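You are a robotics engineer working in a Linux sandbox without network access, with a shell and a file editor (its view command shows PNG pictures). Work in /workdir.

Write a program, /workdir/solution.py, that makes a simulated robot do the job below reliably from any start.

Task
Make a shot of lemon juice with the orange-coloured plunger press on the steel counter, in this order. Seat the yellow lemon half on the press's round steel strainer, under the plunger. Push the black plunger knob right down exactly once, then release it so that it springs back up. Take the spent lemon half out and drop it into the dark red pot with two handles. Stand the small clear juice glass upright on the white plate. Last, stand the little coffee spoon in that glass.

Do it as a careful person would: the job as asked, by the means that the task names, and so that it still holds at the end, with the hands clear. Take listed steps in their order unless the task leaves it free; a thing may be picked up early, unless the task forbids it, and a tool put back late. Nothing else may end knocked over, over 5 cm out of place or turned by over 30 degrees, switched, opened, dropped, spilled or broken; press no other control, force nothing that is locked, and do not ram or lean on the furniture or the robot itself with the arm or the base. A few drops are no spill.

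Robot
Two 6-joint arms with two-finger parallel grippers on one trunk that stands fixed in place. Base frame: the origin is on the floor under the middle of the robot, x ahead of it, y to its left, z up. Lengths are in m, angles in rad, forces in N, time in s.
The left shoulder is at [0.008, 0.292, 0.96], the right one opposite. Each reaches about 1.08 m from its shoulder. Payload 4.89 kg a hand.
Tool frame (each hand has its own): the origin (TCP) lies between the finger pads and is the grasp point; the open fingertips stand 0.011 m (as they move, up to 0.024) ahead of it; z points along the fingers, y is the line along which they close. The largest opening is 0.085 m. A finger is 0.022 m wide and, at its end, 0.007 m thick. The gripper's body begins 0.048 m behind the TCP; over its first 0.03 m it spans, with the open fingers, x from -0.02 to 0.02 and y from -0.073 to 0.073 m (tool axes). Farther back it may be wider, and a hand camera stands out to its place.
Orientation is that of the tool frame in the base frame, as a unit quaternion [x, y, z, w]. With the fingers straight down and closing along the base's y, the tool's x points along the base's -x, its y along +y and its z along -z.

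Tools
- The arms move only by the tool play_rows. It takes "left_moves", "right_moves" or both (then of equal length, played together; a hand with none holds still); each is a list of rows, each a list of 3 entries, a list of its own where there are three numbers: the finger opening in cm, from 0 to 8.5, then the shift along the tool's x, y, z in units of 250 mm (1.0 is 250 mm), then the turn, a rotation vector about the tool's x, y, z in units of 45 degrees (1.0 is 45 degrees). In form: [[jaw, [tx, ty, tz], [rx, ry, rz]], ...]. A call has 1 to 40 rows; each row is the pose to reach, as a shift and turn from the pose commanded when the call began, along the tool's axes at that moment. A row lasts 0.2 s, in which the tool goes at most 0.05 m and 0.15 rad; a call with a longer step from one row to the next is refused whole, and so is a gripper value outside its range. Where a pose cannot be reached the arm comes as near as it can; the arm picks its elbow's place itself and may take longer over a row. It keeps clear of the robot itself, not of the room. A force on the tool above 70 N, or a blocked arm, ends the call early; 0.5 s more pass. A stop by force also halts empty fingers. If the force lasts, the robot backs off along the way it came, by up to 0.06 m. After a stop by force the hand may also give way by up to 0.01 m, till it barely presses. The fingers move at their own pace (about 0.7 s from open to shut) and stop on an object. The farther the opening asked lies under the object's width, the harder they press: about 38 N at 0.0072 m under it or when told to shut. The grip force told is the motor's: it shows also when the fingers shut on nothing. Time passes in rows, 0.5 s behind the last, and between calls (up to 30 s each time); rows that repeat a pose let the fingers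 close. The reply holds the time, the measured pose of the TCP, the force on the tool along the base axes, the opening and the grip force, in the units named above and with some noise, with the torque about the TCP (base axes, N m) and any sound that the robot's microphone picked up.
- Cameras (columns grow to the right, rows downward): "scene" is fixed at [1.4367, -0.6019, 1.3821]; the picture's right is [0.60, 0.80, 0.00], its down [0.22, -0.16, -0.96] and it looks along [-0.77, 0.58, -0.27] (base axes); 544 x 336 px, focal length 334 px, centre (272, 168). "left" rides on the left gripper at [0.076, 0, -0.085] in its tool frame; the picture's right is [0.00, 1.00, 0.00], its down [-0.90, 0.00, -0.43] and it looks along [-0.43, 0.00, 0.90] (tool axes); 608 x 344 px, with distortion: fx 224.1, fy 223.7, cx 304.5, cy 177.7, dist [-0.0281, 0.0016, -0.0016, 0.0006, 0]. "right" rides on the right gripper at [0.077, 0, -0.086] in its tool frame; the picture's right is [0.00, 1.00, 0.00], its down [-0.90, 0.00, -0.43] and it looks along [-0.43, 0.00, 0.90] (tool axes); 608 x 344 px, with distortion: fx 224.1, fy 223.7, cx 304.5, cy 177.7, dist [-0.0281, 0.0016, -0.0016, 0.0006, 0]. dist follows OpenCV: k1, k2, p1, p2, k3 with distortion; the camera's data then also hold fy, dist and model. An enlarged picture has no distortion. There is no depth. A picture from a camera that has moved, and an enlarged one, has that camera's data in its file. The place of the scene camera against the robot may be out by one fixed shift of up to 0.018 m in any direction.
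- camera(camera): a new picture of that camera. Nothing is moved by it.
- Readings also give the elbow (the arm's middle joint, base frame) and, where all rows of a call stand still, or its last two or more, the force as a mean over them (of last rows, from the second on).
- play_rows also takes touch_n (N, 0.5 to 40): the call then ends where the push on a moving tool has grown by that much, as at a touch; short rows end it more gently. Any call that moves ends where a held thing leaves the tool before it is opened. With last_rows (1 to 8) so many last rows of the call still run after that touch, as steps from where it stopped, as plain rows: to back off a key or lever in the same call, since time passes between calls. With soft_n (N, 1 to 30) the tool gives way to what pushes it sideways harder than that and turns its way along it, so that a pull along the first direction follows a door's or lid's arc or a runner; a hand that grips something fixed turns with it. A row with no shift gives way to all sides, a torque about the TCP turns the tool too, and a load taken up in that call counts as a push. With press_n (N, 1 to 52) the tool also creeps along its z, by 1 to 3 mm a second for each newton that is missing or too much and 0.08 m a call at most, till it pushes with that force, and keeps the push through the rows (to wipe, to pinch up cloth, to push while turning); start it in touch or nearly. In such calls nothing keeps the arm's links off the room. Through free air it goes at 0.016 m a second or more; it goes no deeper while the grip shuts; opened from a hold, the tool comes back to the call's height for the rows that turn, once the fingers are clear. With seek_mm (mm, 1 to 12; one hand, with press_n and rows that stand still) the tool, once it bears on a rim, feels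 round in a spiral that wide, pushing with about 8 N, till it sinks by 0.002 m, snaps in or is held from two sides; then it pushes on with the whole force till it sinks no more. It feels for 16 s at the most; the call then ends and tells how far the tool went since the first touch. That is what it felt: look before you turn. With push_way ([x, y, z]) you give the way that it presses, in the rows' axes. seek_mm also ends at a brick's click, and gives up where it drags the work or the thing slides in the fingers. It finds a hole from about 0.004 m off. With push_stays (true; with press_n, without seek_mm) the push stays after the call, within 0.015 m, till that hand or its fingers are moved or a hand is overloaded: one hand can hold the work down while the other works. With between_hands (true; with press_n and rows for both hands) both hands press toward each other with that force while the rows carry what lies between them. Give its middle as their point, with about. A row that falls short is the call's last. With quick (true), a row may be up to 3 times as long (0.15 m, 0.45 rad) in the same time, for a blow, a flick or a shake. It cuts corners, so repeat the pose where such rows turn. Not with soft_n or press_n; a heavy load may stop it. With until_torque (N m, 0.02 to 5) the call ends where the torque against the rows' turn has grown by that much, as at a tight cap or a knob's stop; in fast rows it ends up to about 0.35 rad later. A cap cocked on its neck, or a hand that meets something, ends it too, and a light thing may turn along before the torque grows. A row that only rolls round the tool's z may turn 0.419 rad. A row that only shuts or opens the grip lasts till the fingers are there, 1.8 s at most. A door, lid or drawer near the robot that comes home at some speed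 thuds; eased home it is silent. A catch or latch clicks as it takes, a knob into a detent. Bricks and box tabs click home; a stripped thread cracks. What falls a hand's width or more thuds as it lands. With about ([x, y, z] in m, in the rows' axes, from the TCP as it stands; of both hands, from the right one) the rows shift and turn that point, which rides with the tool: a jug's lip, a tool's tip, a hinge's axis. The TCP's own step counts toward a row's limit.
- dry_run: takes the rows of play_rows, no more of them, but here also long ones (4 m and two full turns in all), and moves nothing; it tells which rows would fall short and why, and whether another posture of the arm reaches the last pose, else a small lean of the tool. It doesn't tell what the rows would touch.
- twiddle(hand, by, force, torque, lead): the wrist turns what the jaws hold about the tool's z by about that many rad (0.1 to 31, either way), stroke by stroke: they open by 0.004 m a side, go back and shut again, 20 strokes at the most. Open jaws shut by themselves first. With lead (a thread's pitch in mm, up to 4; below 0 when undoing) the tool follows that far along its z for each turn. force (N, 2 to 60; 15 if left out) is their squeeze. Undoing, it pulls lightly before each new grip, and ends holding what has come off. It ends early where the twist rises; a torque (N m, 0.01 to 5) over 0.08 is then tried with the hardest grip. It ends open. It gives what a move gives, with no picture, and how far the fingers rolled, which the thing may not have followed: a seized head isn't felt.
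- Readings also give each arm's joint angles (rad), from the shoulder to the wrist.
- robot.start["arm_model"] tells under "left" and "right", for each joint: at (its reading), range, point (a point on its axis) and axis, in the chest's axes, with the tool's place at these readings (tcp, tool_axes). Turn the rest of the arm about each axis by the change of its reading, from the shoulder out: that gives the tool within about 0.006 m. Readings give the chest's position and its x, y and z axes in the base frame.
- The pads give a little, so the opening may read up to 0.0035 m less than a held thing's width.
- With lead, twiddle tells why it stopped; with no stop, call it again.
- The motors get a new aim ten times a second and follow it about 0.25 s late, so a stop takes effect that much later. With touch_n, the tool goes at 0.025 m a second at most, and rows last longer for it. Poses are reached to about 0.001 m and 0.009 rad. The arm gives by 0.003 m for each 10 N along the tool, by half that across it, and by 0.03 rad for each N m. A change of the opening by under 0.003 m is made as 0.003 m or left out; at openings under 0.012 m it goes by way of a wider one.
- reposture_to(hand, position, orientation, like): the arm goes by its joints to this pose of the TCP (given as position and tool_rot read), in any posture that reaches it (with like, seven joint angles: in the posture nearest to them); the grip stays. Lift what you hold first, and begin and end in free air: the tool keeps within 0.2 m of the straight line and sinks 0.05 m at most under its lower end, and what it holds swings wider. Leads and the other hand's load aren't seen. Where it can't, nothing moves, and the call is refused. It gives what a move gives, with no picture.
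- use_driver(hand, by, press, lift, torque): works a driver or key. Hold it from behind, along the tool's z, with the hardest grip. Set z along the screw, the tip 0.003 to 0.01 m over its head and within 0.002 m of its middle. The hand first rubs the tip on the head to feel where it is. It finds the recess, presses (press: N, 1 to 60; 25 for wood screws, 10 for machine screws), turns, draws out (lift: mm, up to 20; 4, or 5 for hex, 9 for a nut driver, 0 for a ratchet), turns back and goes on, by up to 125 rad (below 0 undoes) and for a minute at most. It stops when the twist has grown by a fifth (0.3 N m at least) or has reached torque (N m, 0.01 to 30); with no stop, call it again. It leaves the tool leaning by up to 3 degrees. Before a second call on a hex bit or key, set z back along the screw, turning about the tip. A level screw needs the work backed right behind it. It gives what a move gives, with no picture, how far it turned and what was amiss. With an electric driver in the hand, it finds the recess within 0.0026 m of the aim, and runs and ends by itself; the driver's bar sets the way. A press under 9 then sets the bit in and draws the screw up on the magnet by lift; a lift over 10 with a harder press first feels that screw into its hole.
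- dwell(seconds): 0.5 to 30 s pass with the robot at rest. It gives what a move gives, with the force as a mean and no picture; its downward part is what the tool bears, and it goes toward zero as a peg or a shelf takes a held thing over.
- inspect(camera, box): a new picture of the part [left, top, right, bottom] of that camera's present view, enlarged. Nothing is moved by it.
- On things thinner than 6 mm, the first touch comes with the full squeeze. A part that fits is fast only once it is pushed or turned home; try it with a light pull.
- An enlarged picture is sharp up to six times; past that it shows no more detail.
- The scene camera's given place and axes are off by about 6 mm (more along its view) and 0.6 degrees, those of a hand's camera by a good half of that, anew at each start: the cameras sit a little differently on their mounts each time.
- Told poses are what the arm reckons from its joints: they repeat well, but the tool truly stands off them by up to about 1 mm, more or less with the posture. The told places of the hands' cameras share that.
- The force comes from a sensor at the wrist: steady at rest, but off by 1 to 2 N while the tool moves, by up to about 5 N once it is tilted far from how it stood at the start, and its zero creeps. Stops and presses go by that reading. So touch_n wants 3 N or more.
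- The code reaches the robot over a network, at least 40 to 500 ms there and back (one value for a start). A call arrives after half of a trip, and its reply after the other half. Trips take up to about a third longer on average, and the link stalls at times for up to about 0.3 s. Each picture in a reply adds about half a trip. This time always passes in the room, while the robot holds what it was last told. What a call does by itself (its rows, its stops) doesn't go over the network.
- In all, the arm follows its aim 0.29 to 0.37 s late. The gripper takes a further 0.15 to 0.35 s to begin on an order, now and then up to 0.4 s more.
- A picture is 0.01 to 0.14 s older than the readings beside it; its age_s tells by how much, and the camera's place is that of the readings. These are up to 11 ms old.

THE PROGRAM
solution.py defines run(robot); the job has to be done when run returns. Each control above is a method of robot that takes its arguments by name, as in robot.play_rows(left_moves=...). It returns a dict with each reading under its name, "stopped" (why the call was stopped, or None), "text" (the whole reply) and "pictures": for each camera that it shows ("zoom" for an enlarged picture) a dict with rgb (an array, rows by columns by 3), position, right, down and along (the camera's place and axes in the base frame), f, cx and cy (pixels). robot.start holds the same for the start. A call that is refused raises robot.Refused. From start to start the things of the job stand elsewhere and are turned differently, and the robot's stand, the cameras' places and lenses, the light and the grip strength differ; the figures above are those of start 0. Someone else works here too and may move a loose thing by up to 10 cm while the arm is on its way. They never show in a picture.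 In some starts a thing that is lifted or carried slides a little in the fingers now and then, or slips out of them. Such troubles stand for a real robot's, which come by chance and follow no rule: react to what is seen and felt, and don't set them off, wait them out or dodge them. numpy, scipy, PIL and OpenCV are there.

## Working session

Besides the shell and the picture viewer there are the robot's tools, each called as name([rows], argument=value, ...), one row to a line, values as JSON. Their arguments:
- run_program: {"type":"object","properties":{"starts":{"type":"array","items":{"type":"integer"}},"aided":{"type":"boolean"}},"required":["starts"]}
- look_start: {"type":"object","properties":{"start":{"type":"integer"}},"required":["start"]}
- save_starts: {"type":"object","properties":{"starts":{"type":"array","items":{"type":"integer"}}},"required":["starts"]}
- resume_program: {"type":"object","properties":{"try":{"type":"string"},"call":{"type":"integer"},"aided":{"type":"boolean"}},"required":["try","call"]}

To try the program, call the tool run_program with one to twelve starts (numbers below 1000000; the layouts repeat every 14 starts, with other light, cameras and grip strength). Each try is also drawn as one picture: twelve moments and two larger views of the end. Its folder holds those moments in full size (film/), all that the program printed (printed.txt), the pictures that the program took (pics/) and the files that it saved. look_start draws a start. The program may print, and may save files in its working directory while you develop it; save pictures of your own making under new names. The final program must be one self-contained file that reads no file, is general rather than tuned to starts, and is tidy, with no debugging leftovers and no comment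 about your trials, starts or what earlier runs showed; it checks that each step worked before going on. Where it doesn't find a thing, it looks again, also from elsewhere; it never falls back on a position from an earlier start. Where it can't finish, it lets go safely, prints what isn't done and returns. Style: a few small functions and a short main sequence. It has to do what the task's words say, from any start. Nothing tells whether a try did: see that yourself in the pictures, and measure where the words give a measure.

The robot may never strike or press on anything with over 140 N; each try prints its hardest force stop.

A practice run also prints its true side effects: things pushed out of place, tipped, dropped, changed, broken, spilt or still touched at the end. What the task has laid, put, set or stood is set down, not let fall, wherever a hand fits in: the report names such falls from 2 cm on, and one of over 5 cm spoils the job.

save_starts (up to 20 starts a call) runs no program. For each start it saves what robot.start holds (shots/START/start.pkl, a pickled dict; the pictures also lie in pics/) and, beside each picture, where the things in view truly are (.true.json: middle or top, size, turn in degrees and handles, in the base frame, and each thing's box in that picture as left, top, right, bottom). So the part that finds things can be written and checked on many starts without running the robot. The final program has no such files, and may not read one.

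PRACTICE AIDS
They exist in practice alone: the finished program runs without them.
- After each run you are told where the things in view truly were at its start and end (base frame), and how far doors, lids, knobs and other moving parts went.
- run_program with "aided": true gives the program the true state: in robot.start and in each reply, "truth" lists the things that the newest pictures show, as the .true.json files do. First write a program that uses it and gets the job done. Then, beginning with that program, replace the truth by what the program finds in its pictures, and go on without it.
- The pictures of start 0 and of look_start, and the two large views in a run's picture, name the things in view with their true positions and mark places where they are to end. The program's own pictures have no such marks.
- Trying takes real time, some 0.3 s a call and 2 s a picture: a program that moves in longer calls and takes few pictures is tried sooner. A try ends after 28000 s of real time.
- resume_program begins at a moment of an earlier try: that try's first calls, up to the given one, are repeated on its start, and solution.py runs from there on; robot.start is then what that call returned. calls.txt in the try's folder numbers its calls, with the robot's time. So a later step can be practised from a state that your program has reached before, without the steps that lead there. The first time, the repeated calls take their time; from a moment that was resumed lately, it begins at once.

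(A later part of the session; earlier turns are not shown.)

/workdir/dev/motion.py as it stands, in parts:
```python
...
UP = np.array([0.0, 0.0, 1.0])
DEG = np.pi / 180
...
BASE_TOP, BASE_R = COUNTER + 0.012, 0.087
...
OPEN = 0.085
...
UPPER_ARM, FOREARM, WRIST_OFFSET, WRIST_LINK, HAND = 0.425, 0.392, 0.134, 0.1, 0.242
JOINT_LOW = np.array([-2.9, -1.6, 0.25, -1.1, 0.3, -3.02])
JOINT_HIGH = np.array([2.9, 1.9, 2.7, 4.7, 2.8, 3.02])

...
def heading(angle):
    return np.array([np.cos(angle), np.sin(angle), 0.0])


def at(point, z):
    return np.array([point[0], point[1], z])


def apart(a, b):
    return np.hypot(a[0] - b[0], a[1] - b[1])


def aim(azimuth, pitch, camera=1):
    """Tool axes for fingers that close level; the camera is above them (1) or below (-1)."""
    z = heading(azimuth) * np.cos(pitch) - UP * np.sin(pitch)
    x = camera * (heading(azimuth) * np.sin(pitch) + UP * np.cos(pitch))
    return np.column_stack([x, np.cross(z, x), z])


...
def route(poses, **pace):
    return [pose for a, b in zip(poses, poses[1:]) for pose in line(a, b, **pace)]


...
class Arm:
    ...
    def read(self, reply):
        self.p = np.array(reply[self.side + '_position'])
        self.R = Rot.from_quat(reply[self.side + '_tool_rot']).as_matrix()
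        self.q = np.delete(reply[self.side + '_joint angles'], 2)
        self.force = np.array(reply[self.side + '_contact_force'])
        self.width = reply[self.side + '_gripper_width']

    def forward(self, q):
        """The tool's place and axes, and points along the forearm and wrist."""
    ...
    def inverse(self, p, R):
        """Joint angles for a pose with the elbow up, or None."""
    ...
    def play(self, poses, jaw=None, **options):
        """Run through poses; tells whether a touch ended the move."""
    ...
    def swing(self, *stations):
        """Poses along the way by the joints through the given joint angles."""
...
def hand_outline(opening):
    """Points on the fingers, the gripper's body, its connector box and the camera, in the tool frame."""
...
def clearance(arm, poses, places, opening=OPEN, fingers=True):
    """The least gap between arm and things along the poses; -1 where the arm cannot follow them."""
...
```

```bash
cd /workdir && cat dev/aided.py && cat dev/fake.py && cat summ.py mont.py pk.py meas.py
```

```text
import pickle


def log(arm, reply, goal, options):
    print(f"  t={reply['t']:.1f} {arm.side} p={arm.p.round(4)} err={((arm.p - goal[0]) * 1000).round(1)} F={arm.force.round(1)} w={arm.width}",
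          options or '', (reply['stopped'] or '')[:150], [l for l in reply['text'].split('\n') if 'sound' in l or 'heard' in l] or '')


NAMES = {'press': 'citrus press strainer', 'pot': 'enamel pot', 'plate': 'serving platter', 'lemon': 'lemon half',
         'glass': 'small glass', 'spoon': 'coffee spoon'}
AZIMUTHS = np.arange(-60, 71, 10) * DEG


def moved(pose, by):
    return pose[0] + by, pose[1]


def level(R):
    z = R[:, 2] * [1, 1, 0]
    return z / np.linalg.norm(z)


class Cell:
    def __init__(self, robot):
        self.robot = robot
        self.left, self.right = Arm(robot, 'left'), Arm(robot, 'right')
        self.places, self.truth, self.n = {}, {}, 0
        self.note(robot.start)

    def note(self, reply):
        for t in reply.get('truth', []):
            self.truth[t['name']] = t
        for k, n in NAMES.items():
            if n in self.truth:
                self.places[k] = np.array(self.truth[n].get('centre', self.truth[n].get('top')))

    def snap(self, arm, label, target=None, size=0.1):
        box = [0, 0, 608, 344]
        if target is not None:
            c = self.robot.start['pictures'][arm.side]
            R0 = Rot.from_quat(self.robot.start[arm.side + '_tool_rot']).as_matrix()
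            p0 = np.array(self.robot.start[arm.side + '_position'])
            d = R0 @ arm.R.T @ (target - arm.p) + p0 - c['position']
            z = d @ c['along']
            u, v = c['cx'] + c['f'] * (d @ c['right']) / z, c['cy'] + c['f'] * (d @ c['down']) / z
            h = max(29, size * c['f'] / z)
            box = [int(max(0, u - h)), int(max(0, v - h)), int(min(608, u + h)), int(min(344, v + h))]
        r = self.robot.inspect(camera=arm.side, box=box)
        self.note(r)
        self.n += 1
        pickle.dump(dict(pic=r['pictures']['zoom'], truth=dict(self.truth), seen=[t['name'] for t in r.get('truth', [])], p=arm.p, R=arm.R, width=arm.width, side=arm.side, label=label), open(f'{self.n:02d}_{label}.pkl', 'wb'))
        print('PIC', label, [(t['name'][:6], t.get('centre'), t.get('tilt'), t.get('now')) for t in r.get('truth', []) if t['name'] in ('lemon half', 'small glass', 'coffee spoon', 'citrus press plunger')])
        return r

    def other(self, arm):
        return self.left if arm is self.right else self.right

    def best(self, options, opening=OPEN, fingers=True, but=None):
        places = {name: place for name, place in self.places.items() if name != but}
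        scored = [(min(0.025, clearance(arm, poses[:1] + route(poses, step=0.04, turn=0.3), places, opening, fingers)) - cost, arm, poses)
                  for arm, poses, cost in options]
        score, arm, poses = max(scored, key=lambda s: s[0])
        z = poses[-1][1][:, 2]
        print('plan', arm.side, round(score, 4), 'az', round(np.arctan2(z[1], z[0]) / DEG), 'pitch', round(-np.arcsin(np.clip(z[2], -1, 1)) / DEG), poses[-1][0].round(3))
        if score < -0.03:
            raise Trouble('no way to reach')
        return arm, poses

    def travel(self, arm, pose, jaw=None):
        goal = arm.inverse(*pose)
        for stations in ([goal], [drawn_in(goal), goal], [drawn_in(arm.q), goal], [drawn_in(arm.q), drawn_in(goal), goal]):
            way = arm.swing(*stations)
            c = clearance(arm, way[2:-2] or way, self.places)
            if c > 0.025:
                break
        print('travel', len(stations), round(c, 3))
        arm.play(way, jaw)
        arm.go(pose)

    def park(self, arm):
        pose = np.array([0.47, -0.4, 1.3]) * arm.mirror, aim(20 * DEG * arm.mirror[1], 68 * DEG, -1)
        if np.linalg.norm(arm.p - pose[0]) > 0.02:
            self.travel(arm, pose, OPEN)

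    def take(self, arm, pose, jaw=None):
        self.park(self.other(arm))
        self.travel(arm, pose, jaw)

    def view(self, arm, target, away, elevation, azimuth):
        def options():
            for az, camera in product(AZIMUTHS, (1, -1)):
                R = aim(az, elevation - camera * 15 * DEG, camera)
                eye = target - away * aim(az, elevation)[:, 2]
                pose = eye - R @ [0.077, 0, -0.086], R
                q = arm.inverse(*pose)
                if q is not None:
                    yield arm, [pose], 0.02 * abs(az - azimuth) + 0.001 * abs(q[5] - arm.q[5])
        self.take(arm, self.best(options())[1][0], OPEN)


def drawn_in(q):
    return np.array([q[0], -0.15, 1.95, q[3] - q[1] - q[2] + 1.8, q[4], q[5]])


def detour(arm, azimuth, point):
    d = point - SHOULDER * arm.mirror
    return 0.005 * abs(azimuth - np.arctan2(d[1], d[0]) - 0.2 * arm.mirror[1])


def pinch(base, azimuth, pitch, lift=0.002):
    R = aim(azimuth, pitch)
    return base + 0.002 * heading(azimuth) + lift * UP - R @ [-0.011, 0, tip_reach(2 * LEMON_R)], R


def glass_grasps(glass):
    for az, pitch, z in product(AZIMUTHS, np.array([20, 25, 30]) * DEG, (0.055, 0.065, 0.075)):
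        yield az, (glass + z * UP - 0.012 * heading(az), aim(az, pitch))


def centre_glass(cell):
    arm = cell.right
    cell.view(arm, at(cell.places['press'], 0.9), 0.28, 40 * DEG, 0 * DEG)
    cell.snap(arm, 'press-a', at(cell.places['press'], 0.93), 0.12)
    cell.view(arm, at(cell.places['press'], 0.9), 0.28, 40 * DEG, 50 * DEG)
    cell.snap(arm, 'press-b', at(cell.places['press'], 0.93), 0.12)
    glass, press = at(cell.places['glass'], BASE_TOP), at(cell.places['press'], BASE_TOP)
    if apart(glass, press) < 0.008:
        return
    arm, (ready, grasp, goal) = cell.best(((arm, [moved(grasp, -0.1 * heading(az)), grasp, moved(grasp, press - glass + 0.002 * UP)], detour(arm, az, glass))
                                           for az, grasp in glass_grasps(glass)), 0.08, but='glass')
    cell.take(arm, ready, 0.08)
    cell.snap(arm, 'glass-ready', at(glass, 0.93), 0.11)
    arm.go(moved(grasp, -0.055 * level(arm.R)))
    arm.go(grasp, touch_n=5)
    arm.grip(0.04)
    arm.go(moved(grasp, 0.002 * UP), goal, step=0.004, touch_n=8)
    arm.shift(-0.002 * UP, step=0.001, touch_n=4)
    arm.grip(0.08)
    arm.shift(-0.1 * level(arm.R), step=0.02)
    cell.snap(arm, 'glass-centred', at(press, 0.93), 0.11)


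def seat_lemon(cell):
    lemon, press = at(cell.places['lemon'], PLATE_FLOOR), at(cell.places['press'], GRATE)
    arm = cell.right
    def picks():
        for az in AZIMUTHS:
            grasp = pinch(lemon, az, 37 * DEG)
            q = arm.inverse(*grasp)
            if q is not None:
                yield arm, [moved(grasp, 0.08 * UP - 0.04 * heading(az)), grasp], detour(arm, az, lemon) + 0.02 * (q[5] < 0)
    arm, (ready, grasp) = cell.best(picks(), 0.075, False)
    cell.take(arm, ready, 0.076)
    cell.snap(arm, 'lemon-ready', lemon, 0.13)
    grasp = pinch(at(cell.places['lemon'], PLATE_FLOOR), np.arctan2(*level(arm.R)[1::-1]), 37 * DEG)
    arm.go(moved(grasp, 0.035 * UP))
    arm.go(grasp, step=0.003, touch_n=4)
    cell.snap(arm, 'lemon-grasp')
    arm.grip(0.053)
    arm.shift(0.05 * UP, step=0.015)
    cell.snap(arm, 'lemon-held')
    here = arm.p, arm.R
    def seats():
        for az in AZIMUTHS:
            seat = pinch(press, az, 31 * DEG, 0.002)
            over = moved(seat, 0.016 * UP - 0.004 * heading(az))
            front = moved(over, -0.11 * heading(az))
            yield arm, [here, (at(here[0], front[0][2]), here[1]), front, over, seat], detour(arm, az, press)
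    arm, (_, up, front, over, seat) = cell.best(seats(), 0.075, False)
    arm.go(up, front, step=0.03)
    cell.snap(arm, 'strainer-front')
    arm.go(moved(over, -0.04 * level(over[1])))
    arm.go(over, touch_n=5)
    arm.go(seat, step=0.0015, touch_n=3)
    arm.grip(0.074)
    arm.go(moved((arm.p, arm.R), 0.008 * UP - 0.02 * level(arm.R)), front, step=0.015)
    cell.snap(arm, 'seated', press, 0.12)


def push_plunger(cell):
    knob = at(cell.places['press'], KNOB_TOP)
    def options():
        for arm, az, pitch in product((cell.left, cell.right), AZIMUTHS, np.array([15, 25]) * DEG):
            R = aim(az, pitch, -1)
            touch = knob - R @ [0.011, 0, tip_reach(0)], R
            if arm.inverse(*moved(touch, -0.12 * UP)) is not None:
                yield arm, [moved(touch, 0.025 * UP - 0.1 * heading(az)), moved(touch, 0.025 * UP)], detour(arm, az, knob) + 0.01 * apart(knob, SHOULDER * arm.mirror) + 0.01 * (arm is cell.right)
    arm, (ready, over) = cell.best(options(), 0.0, False)
    cell.take(arm, ready, 0.0)
    arm.go(over)
    cell.snap(cell.other(arm), 'before-press', at(knob, 0.97), 0.13)
    rest = np.mean([arm.force], axis=0)
    arm.shift(-0.035 * UP, step=0.003, touch_n=3)
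    top = arm.p[2]
    arm.shift(-0.06 * UP, step=0.008)
    for i in range(20):
        push = arm.force - rest
        if np.linalg.norm(push) > 60 or top - arm.p[2] > STROKE:
            break
        arm.shift(0.0003 * push * [1, 1, 0] - min(0.008, (63 - push[2]) / 2500) * UP, step=0.002)
    cell.robot.dwell(seconds=2)
    cell.snap(cell.other(arm), 'pressed', at(knob, 0.97), 0.13)
    arm.shift(0.05 * UP, step=0.01)
    arm.go(over, ready, step=0.02)
    cell.snap(cell.other(arm), 'released', at(knob, 1.1), 0.25)


def discard_lemon(cell):
    arm = cell.left
    lemon, pot = at(cell.places['lemon'], GRATE), cell.places['pot']
    def options():
        for az, pot_az, pitch in product(AZIMUTHS, AZIMUTHS, np.array([55, 65]) * DEG):
            grasp = pinch(lemon, az, 22 * DEG, 0.001)
            over = moved(grasp, 0.025 * UP)
            front = moved(over, -0.11 * heading(az))
            inside = at(pot, COUNTER + 0.06) + 0.035 * heading(pot_az), aim(pot_az, pitch)
            above = moved(inside, 0.125 * UP - 0.01 * heading(pot_az))
            qs = [arm.inverse(*p) for p in (grasp, inside, above)]
            if all(q is not None for q in qs) and qs[0][5] * qs[1][5] > 0 and abs(az - pot_az) < 1:
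                yield arm, [grasp, over, front, above, inside], detour(arm, az, lemon) + detour(arm, pot_az, pot)
    arm, (grasp, over, front, above, inside) = cell.best(options(), 0.08, False)
    cell.take(arm, front, 0.08)
    cell.snap(arm, 'spent-ready', lemon, 0.12)
    arm.go(moved(over, -0.04 * level(over[1])))
    arm.go(over, touch_n=5)
    arm.go(moved(grasp, 0.008 * UP))
    arm.go(moved(grasp, -0.004 * UP), step=0.001, touch_n=3)
    arm.shift(0.001 * UP)
    cell.snap(arm, 'spent-grasp')
    arm.grip(0.053)
    arm.go(over, step=0.008)
    arm.go(front, step=0.02)
    cell.snap(arm, 'spent-held')
    arm.go(above, step=0.03)
    cell.snap(arm, 'pot-above')
    arm.go(inside, touch_n=6)
    arm.grip(0.075)
    arm.go(above, step=0.03)
    cell.snap(arm, 'pot-after')


def serve_glass(cell):
    arm = cell.right
    glass, plate = at(cell.places['glass'], BASE_TOP), at(cell.places['plate'], BASE_TOP)
    def options():
        for (az, grasp), turn in product(glass_grasps(glass), (0, -20 * DEG)):
            if arm.inverse(*grasp) is None:
                continue
            out = moved(grasp, [-0.11, 0, 0.002])
            spin = Rot.from_rotvec(turn * UP).as_matrix()
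            stand = plate + spin @ (grasp[0] - glass), spin @ grasp[1]
            yield arm, [moved(grasp, -0.1 * heading(az)), grasp, out, moved(out, 0.03 * UP), moved(stand, 0.03 * UP), stand, moved(stand, -0.07 * heading(az + turn) + 0.01 * UP)], detour(arm, az, glass)
    arm, (ready, grasp, out, up, over, stand, away) = cell.best(options(), 0.08, but='glass')
    cell.take(arm, ready, 0.08)
    cell.snap(arm, 'juice-ready', at(glass, 0.93), 0.11)
    arm.go(moved(grasp, -0.055 * level(arm.R)))
    arm.go(grasp, touch_n=5)
    arm.grip(0.04)
    arm.go(moved(grasp, 0.002 * UP), out, step=0.005, touch_n=8)
    cell.snap(arm, 'juice-held')
    arm.go(up, over, step=0.015)
    cell.snap(arm, 'juice-over')
    arm.go(moved(stand, 0.008 * UP), step=0.008)
    arm.go(moved(stand, -0.008 * UP), step=0.001, touch_n=3)
    arm.grip(0.08)
    arm.go(away, step=0.015)
    arm.shift(0.06 * UP - 0.03 * level(arm.R))
    cell.snap(arm, 'served', at(plate, 0.92), 0.14)


def stand_spoon(cell):
    arm = cell.right
    cell.view(arm, at(cell.places['spoon'], COUNTER), 0.3, 65 * DEG, 0)
    cell.snap(arm, 'spoon-view', at(cell.places['spoon'], COUNTER), 0.12)
    t = cell.truth['coffee spoon']
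    spoon, yaw = at(t['centre'], COUNTER), t['yaw'] * DEG
    glass = at(cell.places['glass'], BASE_TOP + 0.011)
    s = heading(yaw)
    def picks():
        for camera, pitch in product((1, -1), np.array([90, 75]) * DEG):
            R = aim(yaw, pitch, camera)
            grasp = spoon - 0.047 * s - tip_reach(0.02) * R[:, 2] + 0.011 * np.cos(pitch) * UP, R
            q = arm.inverse(*grasp)
            if q is not None:
                yield arm, [moved(grasp, 0.06 * UP - [0.03, 0, 0]), grasp], 0.002 * abs(q[5]) + 0.003 * (90 * DEG - pitch)
    arm, (ready, grasp) = cell.best(picks(), 0.03, False)
    cell.take(arm, ready, OPEN)
    cell.snap(arm, 'spoon-ready', spoon, 0.1)
    arm.go(moved(grasp, 0.012 * UP), jaw=0.03)
    arm.go(moved(grasp, -0.004 * UP), step=0.001, touch_n=3)
    arm.shift(0.001 * UP)
    cell.snap(arm, 'spoon-grasp')
    arm.grip(0.0)
    tip, along = arm.R.T @ (spoon + 0.0595 * s + 0.005 * UP - arm.p), arm.R.T @ s
    arm.go(ready, step=0.015)
    cell.snap(arm, 'spoon-held')
    camera = -np.sign(along[0])
    def stands():
        for az in AZIMUTHS:
            R = aim(az, np.arcsin(along[2]) + 17 * DEG, camera)
            stand = glass - 0.008 * heading(az) - R @ tip, R
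            over = moved(stand, 0.115 * UP + 0.006 * heading(az))
            yield arm, [over, stand, moved(stand, -0.06 * heading(az) + 0.03 * UP)], detour(arm, az, glass)
    arm, (over, stand, away) = cell.best(stands(), 0.025, False)
    arm.shift(0.1 * UP - [0.05, 0, 0])
    cell.take(arm, over)
    cell.snap(arm, 'spoon-over')
    cell.snap(cell.left, 'spoon-over-left', glass + 0.1 * UP, 0.15)
    arm.go(moved(stand, 0.01 * UP), touch_n=3)
    arm.go(moved(stand, -0.004 * UP), step=0.001, touch_n=3)
    arm.grip(0.025)
    arm.go(away, step=0.015)
    cell.snap(arm, 'spoon-stood')
    cell.park(arm)
    cell.snap(arm, 'end', glass + 0.05 * UP, 0.12)


def run(robot):
    cell = Cell(robot)
    for arm in (cell.left, cell.right):
        cell.park(arm)
        cell.snap(arm, 'survey-' + arm.side)
    for step in (centre_glass, seat_lemon, push_plunger, discard_lemon, serve_glass, stand_spoon):
        print('==', step.__name__)
        step(cell)
"""Kinematic stand-in for the robot: checks plans offline with the true places."""
import sys, pickle, json, numpy as np, io, contextlib, time, os
from scipy.spatial.transform import Rotation as Rot
ns={}
exec(open('/workdir/solution.py').read(),ns)
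class Fake:
    def __init__(s,i):
        s.start=pickle.load(open(f'/workdir/shots/{i}/start.pkl','rb'))
        th={}
        for c in ['left','right','scene']:
            for t in json.load(open(f'/workdir/shots/{i}/pics/000_{c}.true.json'))['things']: th[t['name']]=t
        s.th=th; s.start['truth']=list(th.values()); s.state=dict(s.start); s.k={a:ns['Arm'](s,a) for a in ('left','right')}; s.t=0
    def play_rows(s,left_moves=None,right_moves=None,**kw):
        side='left' if left_moves else 'right'; a=s.k[side]; p0,R0=a.p,a.R
        for j,t,r in (left_moves or right_moves):
            p=p0+R0@np.array(t)*.25; R=R0@Rot.from_rotvec(np.array(r)*np.pi/4).as_matrix()
            assert np.linalg.norm(p-a.p)<=0.05 and Rot.from_matrix(a.R.T@R).magnitude()<=0.15
            q=a.inverse(p,R)
            if q is None: print('!!! unreachable',p.round(3)); q=a.q
            a.p,a.R,a.q=p,R,q; s.t+=.2
        s.t+=.8
        s.state.update({side+'_position':a.p,side+'_tool_rot':Rot.from_matrix(a.R).as_quat(),side+'_joint angles':np.insert(a.q,2,0),'t':s.t})
        return dict(s.state)
    def inspect(s,**k): return dict(pictures={'zoom':None},truth=list(s.th.values()))
    def dwell(s,**k): return dict(s.state)
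os.makedirs('/tmp/fk',exist_ok=True); os.chdir('/tmp/fk')
for i in map(int,sys.argv[1:]):
    f=Fake(i); buf=io.StringIO(); t0=time.time()
    def wrap(name,after):
        g=orig[name]
        def h(c): g(c); after(c)
        h.__name__=name; ns[name]=h
    orig=ns.setdefault('_orig',{n:ns[n] for n in ('centre_glass','seat_lemon','serve_glass')})
    def put(n,m):
        def a(c): f.th[n]['centre']=list(f.th[m].get('centre',f.th[m].get('top'))); c.note(dict(truth=list(f.th.values())))
        return a
    wrap('centre_glass',put('small glass','citrus press strainer')); wrap('seat_lemon',put('lemon half','citrus press strainer')); wrap('serve_glass',put('small glass','serving platter'))
    try:
        with contextlib.redirect_stdout(buf): ns['run'](f)
    except Exception as e: print('EXC',repr(e))
    print('start',i,'cpu',round(time.time()-t0,1),'t',round(f.t),' '.join(l.replace('plan ','').replace('pitch ','').replace('az ','').split('[')[0].replace('== ','\n   ').replace('travel ','T').strip(' ')+';' for l in buf.getvalue().split('\n') if l and not l.startswith(('  t=','PIC'))))
import json,pickle,sys
for i in range(14):
    th={}
    for c in ['left','right','scene']:
        for t in json.load(open(f'shots/{i}/pics/000_{c}.true.json'))['things']:
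            th[t['name']]=t
    s=pickle.load(open(f'shots/{i}/start.pkl','rb'))
    print('==',i,'scene cam',s['pictures']['scene']['position'],'L',s['left_position'],'R',s['right_position'],s['chest position'])
    for n,t in sorted(th.items()):
        print('   ',n,{k:v for k,v in t.items() if k not in('name','box','moves','axis','now')})
import sys
from PIL import Image
out=sys.argv[1]; cols=int(sys.argv[2]); fs=sys.argv[3:]
ims=[Image.open(f).convert('RGB') for f in fs]
w=max(i.width for i in ims); h=max(i.height for i in ims)
W=Image.new('RGB',(w*cols,h*((len(ims)+cols-1)//cols)))
for k,i in enumerate(ims): W.paste(i,(w*(k%cols),h*(k//cols)))
W.save(out)
import sys,pickle
from PIL import Image, ImageDraw
out=sys.argv[1]; cols=int(sys.argv[2]); fs=sys.argv[3:]
W=Image.new('RGB',(608*cols,344*((len(fs)+cols-1)//cols)))
for k,f in enumerate(fs):
    im=Image.fromarray(pickle.load(open(f,'rb'))['pic']['rgb']).resize((608,344)); ImageDraw.Draw(im).text((3,3),f.replace('runs/',''),fill=(255,0,255))
    W.paste(im,(608*(k%cols),344*(k//cols)))
W.save(out)
import json,numpy as np
def cam(f):
    c=json.load(open(f)); return {k:(np.array(v) if isinstance(v,list) else v) for k,v in c.items()}
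def ray(c,u,v):
    d=c['along']+c['right']*(u-c['cx'])/c['f']+c['down']*(v-c['cy'])/c['f']; return d/np.linalg.norm(d)
def onplane(c,u,v,P):
    n=np.array(P,float)-c['position']; n[2]=0; n/=np.linalg.norm(n)
    d=ray(c,u,v); t=((np.array(P)-c['position'])@n)/(d@n); X=c['position']+t*d
    s=np.array([n[1],-n[0],0])
    return round((X-P)@s,4), round(X[2],4)
def onz(c,u,v,z):
    d=ray(c,u,v); return (c['position']+d*(z-c['position'][2])/d[2]).round(4)
if __name__=='__main__':
    P=np.array([0.93,-0.01,1])
    c=cam('runs/002_start10/pics/002_zoom.json')
    for n,(u,v) in dict(rimL=(709,195),rimR=(931,201),tip=(812,274),cupL=(749,37),cupR=(917,41),glassL=(749,280),glassR=(872,284),postL=(975,200),postR=(1035,200),gr=(820,208)).items():
        print(n,onplane(c,u-544,v,P))
    c=cam('runs/002_start10/pics/003_zoom.json')
    for n,(u,v) in dict(gTL=(1305,68),gTR=(1433,70),gBL=(1304,246),gBR=(1406,250),baseL=(1195,255),tip=(1371,64)).items():
        print(n,onplane(c,u-1088,v,P))
    for u,v in ((1269,201),(1451,219),(1248,276),(1447,297)): print('bolt',onz(c,u-1088,v,0.896))
    c=cam('runs/002_start10/pics/004_zoom.json')
    for n,(u,v) in dict(kL=(234,380),kR=(351,382),kT=(292,367),kB=(292,408),collarT=(274,586),collarB=(272,650),cL=(237,600),cR=(310,600)).items():
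        print(n,onplane(c,u,v-336,P))
    print('---')
    P=np.array([0.98,0.09,1])
    c=cam('runs/002_start8/pics/002_zoom.json')
    for n,(u,v) in dict(rimL=(722,196),cupL=(761,50),).items():
        print(n,onplane(c,u-544,v,P))
    c=cam('runs/002_start8/pics/004_zoom.json')
    for n,(u,v) in dict(kL=(239,396),kR=(358,400),kT=(299,383),collarT=(283,586)).items():
        print(n,onplane(c,u,v-336,P))
    c=cam('runs/002_start8/pics/003_zoom.json')
    for u,v in ((1237,212),(1408,178),(1326,316),(1515,275)): print('bolt',onz(c,u-1088,v,0.896))
```

```bash
cd /workdir && cat > dev/e3.py <<'EOF'

def log(*a): pass
def run(robot):
    import pickle
    arm = Arm(robot, 'right')
    q0 = np.array([-0.3, -0.1, 1.3, 1.6, 1.57, 0.0])
    arm.play(arm.swing(q0))
    print(arm.q)
    out = []
    for q3, q5 in product((0.0, 0.8, 1.6, 2.2, 2.8, 3.4), (-2.9, -2.3, -1.5, 0, 1.5, 2.3, 2.9)):
        a = np.array([-0.3, -0.1, 1.3, q3, 1.57, q5]); b = a.copy(); b[4] = 2.9
        qs = list(np.linspace(arm.q, a, 13)[1:]) + list(np.linspace(a, b, 28)[1:])
        poses = [arm.forward(q)[:2] for q in qs]
        rows = [[8.5, (arm.R.T @ (p - arm.p) / 0.25).tolist(), (Rot.from_matrix(arm.R.T @ R).as_rotvec() / (45 * DEG)).tolist()] for p, R in poses]
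        try:
            r = robot.dry_run(right_moves=rows)
            print(q3, q5, r['text'][:420].replace('\n', ' '))
            out.append((qs, r['text']))
        except robot.Refused as e:
            print(q3, q5, 'refused', e)
    pickle.dump(out, open('dry.pkl', 'wb'))
EOF
cat dev/motion.py dev/e3.py > solution.py
```

```text
(no output)
```

run_program(starts=[0])

```text
start 0: the program ran to its end; ended at 10 s after 43 calls; force stops 0; side effects: none; picture: runs/011_start0/film.png
truly, at the start (base frame, m): lemon half middle [0.744, -0.206, 0.902], turned -83.0 degrees; citrus press strainer top [0.88, 0.04, 1.034], turned 90.0 degrees; citrus press plunger middle [0.88, 0.04, 1.193], slid to -0.0 (shut 0.0, open 0.086); enamel pot middle [0.774, 0.434, 0.94], turned -40.0 degrees; small glass middle [0.923, 0.05, 0.942], turned -157.0 degrees; serving platter middle [0.739, -0.167, 0.894], turned -83.0 degrees; coffee spoon middle [0.716, -0.408, 0.885], turned 67.0 degrees
truly, at the end (base frame, m): lemon half middle [0.744, -0.206, 0.902], turned -83.0 degrees; citrus press strainer top [0.88, 0.04, 1.034], turned 90.0 degrees; citrus press plunger middle [0.88, 0.04, 1.193], slid to -0.0 (shut 0.0, open 0.086); enamel pot middle [0.774, 0.434, 0.94], turned -40.0 degrees; small glass middle [0.923, 0.05, 0.942], turned -157.0 degrees; serving platter middle [0.739, -0.167, 0.894], turned -83.0 degrees; coffee spoon middle [0.716, -0.408, 0.885], turned 67.0 degrees
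truly, parts that move: citrus press plunger slides from 0 (shut) to 86 (open) mm: -0 at the start, -0 to -0 on the way, -0 at the end
 at its end (1 is at the shoulder); short by 0.006 m and 3.089 rad; another posture of the arm reaches the last pose)
2.8 -2.9 every row is in reach
2.8 -2.3 right hand would fall short: row 33, 34, 35, 36, 37, 38, 39 (row 33: the arm would meet the robot's body; short by 0.015 m and 0.07 rad; no clear posture reaches the last pose from here; it does with the tool turned by [-0.192, 0.017, 0.175] rad about the base axes)
2.8 -1.5 right hand would fall short: row 35, 36, 37, 38, 39 (row 35: the arm would meet the robot's body; short by 0.014 m and 0.052 rad; no clear posture reaches the last pose from here; it does with the tool turned by [-0.175, 0.0, -0.209] rad about the base axes)
2.8 0 every row is in reach
2.8 1.5 right hand would fall short: row 34, 35, 36, 37, 38, 39 (row 34: the arm would meet the robot's body; short by 0.014 m and 0.052 rad; no clear posture reaches the last pose from here; it does with the tool turned by [0.262, -0.017, -0.017] rad about the base axes)
2.8 2.3 right hand would fall short: row 36 (row 36: joint 3 at its end (1 is at the shoulder); short by 0.007 m and 3.683 rad; another posture of the arm reaches the last pose)
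2.8 2.9 right hand would fall short: row 20 (row 20: joint 3 at its end (1 is at the shoulder); short by 0.008 m and 4.136 rad; another posture of the arm reaches the last pose)
3.4 -2.9 every row is in reach
3.4 -2.3 right hand would fall short: row 34, 35, 36, 37, 38, 39 (row 34: the arm would meet the robot's body; short by 0.013 m and 0.052 rad; no clear posture reaches the last pose from here; it does with the tool turned by [-0.262, 0.035, 0.035] rad about the base axes)
3.4 -1.5 right hand would fall short: row 35, 36, 37, 38, 39 (row 35: the arm would meet the robot's body; short by 0.007 m and 0.035 rad; no clear posture reaches the last pose from here; it does with the tool turned by [-0.035, -0.035, -0.262] rad about the base axes)
3.4 0 every row is in reach
3.4 1.5 right hand would fall short: row 34, 35, 36, 37, 38, 39 (row 34: the arm would meet the robot's body; short by 0.006 m and 0.017 rad; another posture of the arm reaches the last pose)
3.4 2.3 right hand would fall short: row 26 (row 26: joint 3 at its end (1 is at the shoulder); short by 0.009 m and 4.311 rad; another posture of the arm reaches the last pose)
3.4 2.9 right hand would fall short: row 17 (row 17: joint 3 at its end (1 is at the shoulder); short by 0.01 m and 4.573 rad; another posture of the arm reaches the last pose)
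```

```bash
cd /workdir && cut -c1-200 runs/011_start0/printed.txt; cat > /tmp/a.py <<'EOF'
import pickle,re,numpy as np
exec(open('/workdir/dev/motion.py').read())
class F: start=pickle.load(open('/workdir/shots/0/start.pkl','rb'))
arm=Arm(F,'right'); o=hand_outline(OPEN)
def gap(q):
    p,R,b=arm.forward(q); h=p+o@R.T
    bone=np.linspace(b[0],b[7],60); 
    return np.linalg.norm(h[:,None]-bone[None],axis=2).min(), np.linalg.norm(h[:,None]-np.linspace(b[8],b[11],20)[None],axis=2).min()
for qs,t in pickle.load(open('/workdir/runs/011_start0/dry.pkl','rb')):
    m=re.search(r"row (\d+): the arm would meet",t)
    if m: k=int(m.group(1))-1; print(qs[k].round(2),np.round(gap(qs[k-1]),3),np.round(gap(qs[k]),3))
    else: print('   ok' if 'every' in t else '   other',qs[-1].round(2),np.round(np.min([gap(q) for q in qs],0),3))
EOF
python3 /tmp/a.py
```

```text
[-0.304 -0.101  1.3    1.599  1.566 -0.002]
0.0 -2.9 right hand would fall short: row 17 (row 17: the arm can't take that pose from this posture; short by 0.007 m and 4.032 rad; another posture of the arm reaches the last pose)
0.0 -2.3 right hand would fall short: row 20, 21, 22, 23, 24, 25, 26, 27, 28, 29, 30, 31, 32, 33, 34, 35, 36, 37, 38, 39 (row 20: the arm would meet the robot's body; short by 0.014 m and 0.052 rad; n
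0.0 -1.5 right hand would fall short: row 22, 23, 24, 25, 26, 27, 28, 29, 30, 31, 32, 33, 34, 35, 36, 37, 38, 39 (row 22: the arm would meet the robot's body; short by 0.012 m and 0.052 rad; no clear 
0.0 0 every row is in reach
0.0 1.5 right hand would fall short: row 21, 22, 23, 24, 25, 26, 27, 28, 29, 30, 31, 32, 33, 34, 35, 36, 37, 38, 39 (row 21: the arm would meet the robot's body; short by 0.012 m and 0.052 rad; no cle
0.0 2.3 right hand would fall short: row 27, 28, 29, 30, 31, 32, 33, 34, 35, 36, 37, 38, 39 (row 27: the arm would meet the robot's body; short by 0.003 m and 0.017 rad; no clear posture reaches the l
0.0 2.9 every row is in reach
0.8 -2.9 right hand would fall short: row 24, 25, 26, 27, 28, 29, 30, 31, 32, 33, 34, 35, 36, 37, 38, 39 (row 24: joint 6 at its end (1 is at the shoulder); short by 0.002 m and 0.349 rad; another pos
0.8 -2.3 right hand would fall short: row 34, 35, 36, 37, 38, 39 (row 34: the arm would meet the robot's body; short by 0.004 m and 0.017 rad; no clear posture reaches the last pose from here; it does
0.8 -1.5 right hand would fall short: row 36, 37, 38, 39 (row 36: the arm would meet the robot's body; short by 0.009 m and 0.035 rad; no clear posture reaches the last pose from here; it does with th
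0.8 0 every row is in reach
0.8 1.5 right hand would fall short: row 35, 36, 37, 38, 39 (row 35: the arm would meet the robot's body; short by 0.007 m and 0.035 rad; no clear posture reaches the last pose from here; it does with
0.8 2.3 every row is in reach
0.8 2.9 every row is in reach
1.6 -2.9 every row is in reach
1.6 -2.3 right hand would fall short: row 33, 34, 35, 36, 37, 38, 39 (row 33: the arm would meet the robot's body; short by 0.009 m and 0.035 rad; no clear posture reaches the last pose from here; it 
1.6 -1.5 right hand would fall short: row 36, 37, 38, 39 (row 36: the arm would meet the robot's body; short by 0.013 m and 0.052 rad; no clear posture reaches the last pose from here; it does with th
1.6 0 every row is in reach
1.6 1.5 right hand would fall short: row 34, 35, 36, 37, 38, 39 (row 34: the arm would meet the robot's body; short by 0.003 m and 0.017 rad; no clear posture reaches the last pose from here; it does 
1.6 2.3 every row is in reach
1.6 2.9 every row is in reach
2.2 -2.9 every row is in reach
2.2 -2.3 right hand would fall short: row 32, 33, 34, 35, 36, 37, 38, 39 (row 32: the arm would meet the robot's body; short by 0.004 m and 0.017 rad; no clear posture reaches the last pose from here;
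2.2 -1.5 right hand would fall short: row 35, 36, 37, 38, 39 (row 35: the arm would meet the robot's body; short by 0.012 m and 0.052 rad; no clear posture reaches the last pose from here; it does wit
2.2 0 every row is in reach
2.2 1.5 right hand would fall short: row 34, 35, 36, 37, 38, 39 (row 34: the arm would meet the robot's body; short by 0.012 m and 0.052 rad; another posture of the arm reaches the last pose)
2.2 2.3 every row is in reach
2.2 2.9 right hand would fall short: row 28, 29, 30, 31, 32, 33, 34, 35, 36, 37, 38, 39 (row 28: joint 3 at its end (1 is at the shoulder); short by 0.006 m and 3.089 rad; another posture of the arm r
2.8 -2.9 every row is in reach
2.8 -2.3 right hand would fall short: row 33, 34, 35, 36, 37, 38, 39 (row 33: the arm would meet the robot's body; short by 0.015 m and 0.07 rad; no clear posture reaches the last pose from here; it d
2.8 -1.5 right hand would fall short: row 35, 36, 37, 38, 39 (row 35: the arm would meet the robot's body; short by 0.014 m and 0.052 rad; no clear posture reaches the last pose from here; it does wit
2.8 0 every row is in reach
2.8 1.5 right hand would fall short: row 34, 35, 36, 37, 38, 39 (row 34: the arm would meet the robot's body; short by 0.014 m and 0.052 rad; no clear posture reaches the last pose from here; it does 
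2.8 2.3 right hand would fall short: row 36 (row 36: joint 3 at its end (1 is at the shoulder); short by 0.007 m and 3.683 rad; another posture of the arm reaches the last pose)
2.8 2.9 right hand would fall short: row 20 (row 20: joint 3 at its end (1 is at the shoulder); short by 0.008 m and 4.136 rad; another posture of the arm reaches the last pose)
3.4 -2.9 every row is in reach
3.4 -2.3 right hand would fall short: row 34, 35, 36, 37, 38, 39 (row 34: the arm would meet the robot's body; short by 0.013 m and 0.052 rad; no clear posture reaches the last pose from here; it does
3.4 -1.5 right hand would fall short: row 35, 36, 37, 38, 39 (row 35: the arm would meet the robot's body; short by 0.007 m and 0.035 rad; no clear posture reaches the last pose from here; it does wit
3.4 0 every row is in reach
3.4 1.5 right hand would fall short: row 34, 35, 36, 37, 38, 39 (row 34: the arm would meet the robot's body; short by 0.006 m and 0.017 rad; another posture of the arm reaches the last pose)
3.4 2.3 right hand would fall short: row 26 (row 26: joint 3 at its end (1 is at the shoulder); short by 0.009 m and 4.311 rad; another posture of the arm reaches the last pose)
3.4 2.9 right hand would fall short: row 17 (row 17: joint 3 at its end (1 is at the shoulder); short by 0.01 m and 4.573 rad; another posture of the arm reaches the last pose)
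   other [-0.3 -0.1  1.3  0.   2.9 -2.9] [0.042 0.049]
[-0.3  -0.1   1.3   0.    1.96 -2.3 ] [0.045 0.073] [0.04  0.072]
[-0.3  -0.1   1.3   0.    2.06 -1.5 ] [0.046 0.072] [0.039 0.071]
   ok [-0.3 -0.1  1.3  0.   2.9  0. ] [0.002 0.018]
[-0.3  -0.1   1.3   0.    2.01  1.5 ] [0.046 0.072] [0.039 0.072]
[-0.3  -0.1   1.3   0.    2.31  2.3 ] [0.049 0.069] [0.043 0.068]
   ok [-0.3 -0.1  1.3  0.   2.9  2.9] [0.042 0.051]
   other [-0.3 -0.1  1.3  0.8  2.9 -2.9] [0.051 0.049]
[-0.3  -0.1   1.3   0.8   2.65 -2.3 ] [0.057 0.056] [0.052 0.051]
[-0.3  -0.1   1.3   0.8   2.75 -1.5 ] [0.053 0.055] [0.049 0.05 ]
   ok [-0.3 -0.1  1.3  0.8  2.9  0. ] [0.013 0.018]
[-0.3 -0.1  1.3  0.8  2.7  1.5] [0.054 0.055] [0.049 0.049]
   ok [-0.3 -0.1  1.3  0.8  2.9  2.3] [0.051 0.05 ]
   ok [-0.3 -0.1  1.3  0.8  2.9  2.9] [0.052 0.051]
   ok [-0.3 -0.1  1.3  1.6  2.9 -2.9] [0.051 0.049]
[-0.3 -0.1  1.3  1.6  2.6 -2.3] [0.063 0.062] [0.057 0.056]
[-0.3  -0.1   1.3   1.6   2.75 -1.5 ] [0.056 0.055] [0.05 0.05]
   ok [-0.3 -0.1  1.3  1.6  2.9  0. ] [0.017 0.018]
[-0.3  -0.1   1.3   1.6   2.65  1.5 ] [0.061 0.061] [0.055 0.055]
   ok [-0.3 -0.1  1.3  1.6  2.9  2.3] [0.051 0.05 ]
   ok [-0.3 -0.1  1.3  1.6  2.9  2.9] [0.052 0.051]
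   ok [-0.3 -0.1  1.3  2.2  2.9 -2.9] [0.051 0.049]
[-0.3  -0.1   1.3   2.2   2.56 -2.3 ] [0.068 0.065] [0.063 0.062]
[-0.3 -0.1  1.3  2.2  2.7 -1.5] [0.062 0.062] [0.056 0.055]
   ok [-0.3 -0.1  1.3  2.2  2.9  0. ] [0.017 0.018]
[-0.3  -0.1   1.3   2.2   2.65  1.5 ] [0.061 0.061] [0.055 0.055]
   ok [-0.3 -0.1  1.3  2.2  2.9  2.3] [0.051 0.05 ]
   other [-0.3 -0.1  1.3  2.2  2.9  2.9] [0.052 0.051]
   ok [-0.3 -0.1  1.3  2.8  2.9 -2.9] [0.051 0.049]
[-0.3 -0.1  1.3  2.8  2.6 -2.3] [0.063 0.062] [0.057 0.056]
[-0.3 -0.1  1.3  2.8  2.7 -1.5] [0.062 0.062] [0.056 0.055]
   ok [-0.3 -0.1  1.3  2.8  2.9  0. ] [0.017 0.018]
[-0.3  -0.1   1.3   2.8   2.65  1.5 ] [0.061 0.061] [0.055 0.055]
   other [-0.3 -0.1  1.3  2.8  2.9  2.3] [0.051 0.05 ]
   other [-0.3 -0.1  1.3  2.8  2.9  2.9] [0.052 0.051]
   ok [-0.3 -0.1  1.3  3.4  2.9 -2.9] [0.051 0.049]
[-0.3  -0.1   1.3   3.4   2.65 -2.3 ] [0.057 0.056] [0.052 0.051]
[-0.3 -0.1  1.3  3.4  2.7 -1.5] [0.062 0.062] [0.056 0.055]
   ok [-0.3 -0.1  1.3  3.4  2.9  0. ] [0.017 0.018]
[-0.3  -0.1   1.3   3.4   2.65  1.5 ] [0.061 0.061] [0.055 0.055]
   other [-0.3 -0.1  1.3  3.4  2.9  2.3] [0.05 0.05]
   other [-0.3 -0.1  1.3  3.4  2.9  2.9] [0.05  0.051]
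```

```bash
cd /workdir && python3 - <<'EOF'
import re
s=open('dev/motion.py').read()
s=s.replace("JOINT_LOW = np.array([-2.9, -1.6, 0.25, -1.1, 0.3, -3.02])","JOINT_LOW = np.array([-2.9, -1.6, 0.25, 0.7, 0.3, -3.02])").replace("4.7, 2.8, 3.02","4.7, 2.47, 3.02")
open('dev/motion.py','w').write(s)
import pickle
st=pickle.load(open('shots/0/start.pkl','rb'))
for j in st['arm_model']['right']['joints'] if 'joints' in st['arm_model']['right'] else st['arm_model']['right'].items(): print(j)
EOF
sed -n 1,200p dev/feas.py | grep -n "def worlds" -A14
cat > /tmp/b.py <<'EOF'
import pickle,json,numpy as np
exec(open('/workdir/dev/motion.py').read())
def world(i):
    th={}
    for c in ['left','right','scene']:
        for t in json.load(open(f'/workdir/shots/{i}/pics/000_{c}.true.json'))['things']: th[t['name']]=t
    N={'press': 'citrus press strainer', 'pot': 'enamel pot', 'plate': 'serving platter', 'lemon': 'lemon half','glass': 'small glass', 'spoon': 'coffee spoon'}
    return {k:np.array(th[n].get('centre',th[n].get('top'))) for k,n in N.items()}
class F: start=pickle.load(open('/workdir/shots/0/start.pkl','rb'))
arms=Arm(F,'right'),Arm(F,'left')
if __name__=='__main__':
  for i in range(14):
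    w=world(i); g=at(w['glass'],BASE_TOP); p=at(w['press'],BASE_TOP)
    if apart(g,p)<0.008: print(i,'centred'); continue
    pl={k:v for k,v in w.items() if k!='glass'}
    print(i,(g-p).round(3),p.round(2))
    for arm in arms:
        res=[]
        for az,pitch,z in product(range(-70,71,10),(12,15,18,21,24,27,30),(0.05,0.056,0.062,0.068,0.074,0.08)):
            R=aim(az*DEG,pitch*DEG); t=g+z*UP-0.012*heading(az*DEG)
            if arm.inverse(t,R) is None: continue
            poses=[(t-0.1*heading(az*DEG),R),(t,R),(t+p-g+0.002*UP,R)]
            res.append((round(clearance(arm,poses[:1]+route(poses),pl,0.08),4),az,pitch,z))
        print('   ',arm.side,sorted(res)[::-1][:4])
EOF
python3 /tmp/b.py
```

```text
('at', [0.44558, -0.01955, 0.0, 0.9451, 0.92712, 1.57184, 0.44646])
('range', [[-2.96706, 2.96706], [-1.65806, 1.95477], [0.0, 0.0], [0.03491, 2.86234], [-1.15192, 4.76475], [-2.96706, 2.96706], [-3.05433, 3.05433]])
('point', [[0.06, -0.42, 0.0], [0.0005, -0.2955, 0.0], [0.0005, -0.2955, 0.0], [0.0495, -0.4173, 0.4249], [0.3321, -0.2823, 0.6607], [0.2774, -0.1677, 0.6607], [0.3678, -0.1246, 0.5608]])
('axis', [[0.0, 0.0, 1.0], [-0.431, 0.9023, 0.0], [0.0, 0.0, 0.0], [-0.431, 0.9023, 0.0], [0.431, -0.9023, 0.0], [-0.9023, -0.431, -0.0016], [0.0019, -0.0003, -1.0]])
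('slides', [False, False, False, False, False, False, False])
('tcp', [0.368, -0.1246, 0.4188])
('tool_axes', [[-1.0, 0.0008, -0.0019], [0.0008, 1.0, -0.0003], [0.0019, -0.0003, -1.0]])
43:def worlds():
44-    for i in range(14):
45-        th={}
46-        for c in ['left','right','scene']:
47-            for t in json.load(open(f'shots/{i}/pics/000_{c}.true.json'))['things']: th[t['name']]=t
48-        yield i,dict(press=np.array(th['citrus press strainer']['top']),pot=np.array(th['enamel pot']['centre']),plate=np.array(th['serving platter']['centre']),glass=np.array(th['small glass']['centre']),lemon=np.array(th['lemon half']['centre']))
49-if __name__=='__main__':
50-  for i,W in worlds():
51-    for name,G in (('own',W['glass']),('back',W['press']+[.045,0,0])):
52-      res=[]
53-      for side in ('right','left'):
54-        for flip in (False,True):
55-            best=(-1,)
56-            for az in range(-70,71,10):
57-                for th in ((5,10,15) if flip else (20,25,30)):
0 [0.043 0.01  0.   ] [0.88 0.04 0.89]
    right [(np.float64(0.0038), 50, 27, 0.056), (np.float64(0.0031), -20, 24, 0.062), (np.float64(0.0026), -20, 24, 0.056), (np.float64(0.0023), -20, 27, 0.056)]
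    left [(np.float64(0.0025), 20, 18, 0.068), (np.float64(0.0012), 0, 21, 0.062), (np.float64(-0.0002), 20, 21, 0.062), (np.float64(-0.0004), 10, 18, 0.068)]
1 centred
2 [0.022 0.032 0.   ] [ 0.88 -0.06  0.89]
    right [(np.float64(0.0207), -30, 30, 0.062), (np.float64(0.0191), -20, 21, 0.068), (np.float64(0.018), -20, 24, 0.068), (np.float64(0.0176), -20, 30, 0.062)]
    left [(np.float64(0.0215), -40, 30, 0.062), (np.float64(0.0215), -50, 30, 0.062), (np.float64(0.0215), -60, 30, 0.062), (np.float64(0.0201), -60, 27, 0.062)]
3 centred
4 [-0.043 -0.008  0.   ] [0.83 0.19 0.89]
    right [(np.float64(0.0223), -10, 24, 0.062), (np.float64(0.0219), 0, 24, 0.068), (np.float64(0.0219), -10, 24, 0.068), (np.float64(0.0216), 10, 27, 0.062)]
    left [(np.float64(0.0226), 10, 21, 0.068), (np.float64(0.0223), 20, 24, 0.062), (np.float64(0.0223), 20, 21, 0.068), (np.float64(0.0223), 10, 24, 0.062)]
5 [0.017 0.035 0.   ] [ 0.78 -0.06  0.89]
    right [(np.float64(0.0213), -20, 24, 0.068), (np.float64(0.0209), -20, 24, 0.062), (np.float64(0.0204), -20, 30, 0.062), (np.float64(0.0199), -20, 27, 0.062)]
    left [(np.float64(0.0137), 10, 24, 0.062), (np.float64(0.0134), 10, 21, 0.068), (np.float64(0.0115), 10, 27, 0.062), (np.float64(0.0108), 10, 27, 0.056)]
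6 [0.016 0.034 0.   ] [ 0.93 -0.11  0.89]
    right [(np.float64(0.0216), -20, 24, 0.068), (np.float64(0.021), -20, 24, 0.062), (np.float64(0.0205), -20, 30, 0.062), (np.float64(0.02), -20, 27, 0.062)]
    left [(np.float64(0.0141), 10, 21, 0.068), (np.float64(0.0137), 10, 24, 0.062), (np.float64(0.0125), 10, 27, 0.062), (np.float64(0.0115), 10, 24, 0.068)]
7 centred
8 [-0.047  0.008  0.   ] [0.98 0.09 0.89]
    right [(np.float64(0.0215), 60, 30, 0.062), (np.float64(0.0215), 50, 30, 0.062), (np.float64(0.0215), 40, 30, 0.062), (np.float64(0.0212), 10, 30, 0.062)]
    left [(np.float64(0.0216), 30, 27, 0.062), (np.float64(0.0215), 30, 30, 0.062), (np.float64(0.0192), 30, 27, 0.068), (np.float64(0.0166), 30, 30, 0.068)]
9 centred
10 centred
11 [0.017 0.036 0.   ] [0.78 0.04 0.89]
    right [(np.float64(0.0206), -20, 30, 0.062), (np.float64(0.0202), -10, 21, 0.068), (np.float64(0.0175), -10, 24, 0.068), (np.float64(0.0174), -10, 27, 0.062)]
    left [(np.float64(0.016), 0, 27, 0.062), (np.float64(0.0147), 0, 21, 0.068), (np.float64(0.014), 0, 24, 0.062), (np.float64(0.0138), 0, 24, 0.068)]
12 [-0.039  0.007  0.   ] [0.93 0.09 0.89]
    right [(np.float64(0.0246), -10, 21, 0.068), (np.float64(0.0223), -10, 24, 0.062), (np.float64(0.0219), -10, 24, 0.068), (np.float64(0.0216), 70, 27, 0.062)]
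    left [(np.float64(0.0242), 20, 21, 0.068), (np.float64(0.0237), 10, 21, 0.068), (np.float64(0.0223), 20, 24, 0.062), (np.float64(0.0223), 10, 24, 0.062)]
13 [-0.034 -0.015  0.   ] [0.93 0.09 0.89]
    right [(np.float64(0.0219), -10, 24, 0.068), (np.float64(0.0216), 70, 27, 0.062), (np.float64(0.0216), 10, 27, 0.062), (np.float64(0.0216), 0, 27, 0.062)]
    left [(np.float64(0.0242), 20, 21, 0.068), (np.float64(0.0237), 10, 21, 0.068), (np.float64(0.0223), 20, 24, 0.062), (np.float64(0.0223), 10, 24, 0.062)]
```

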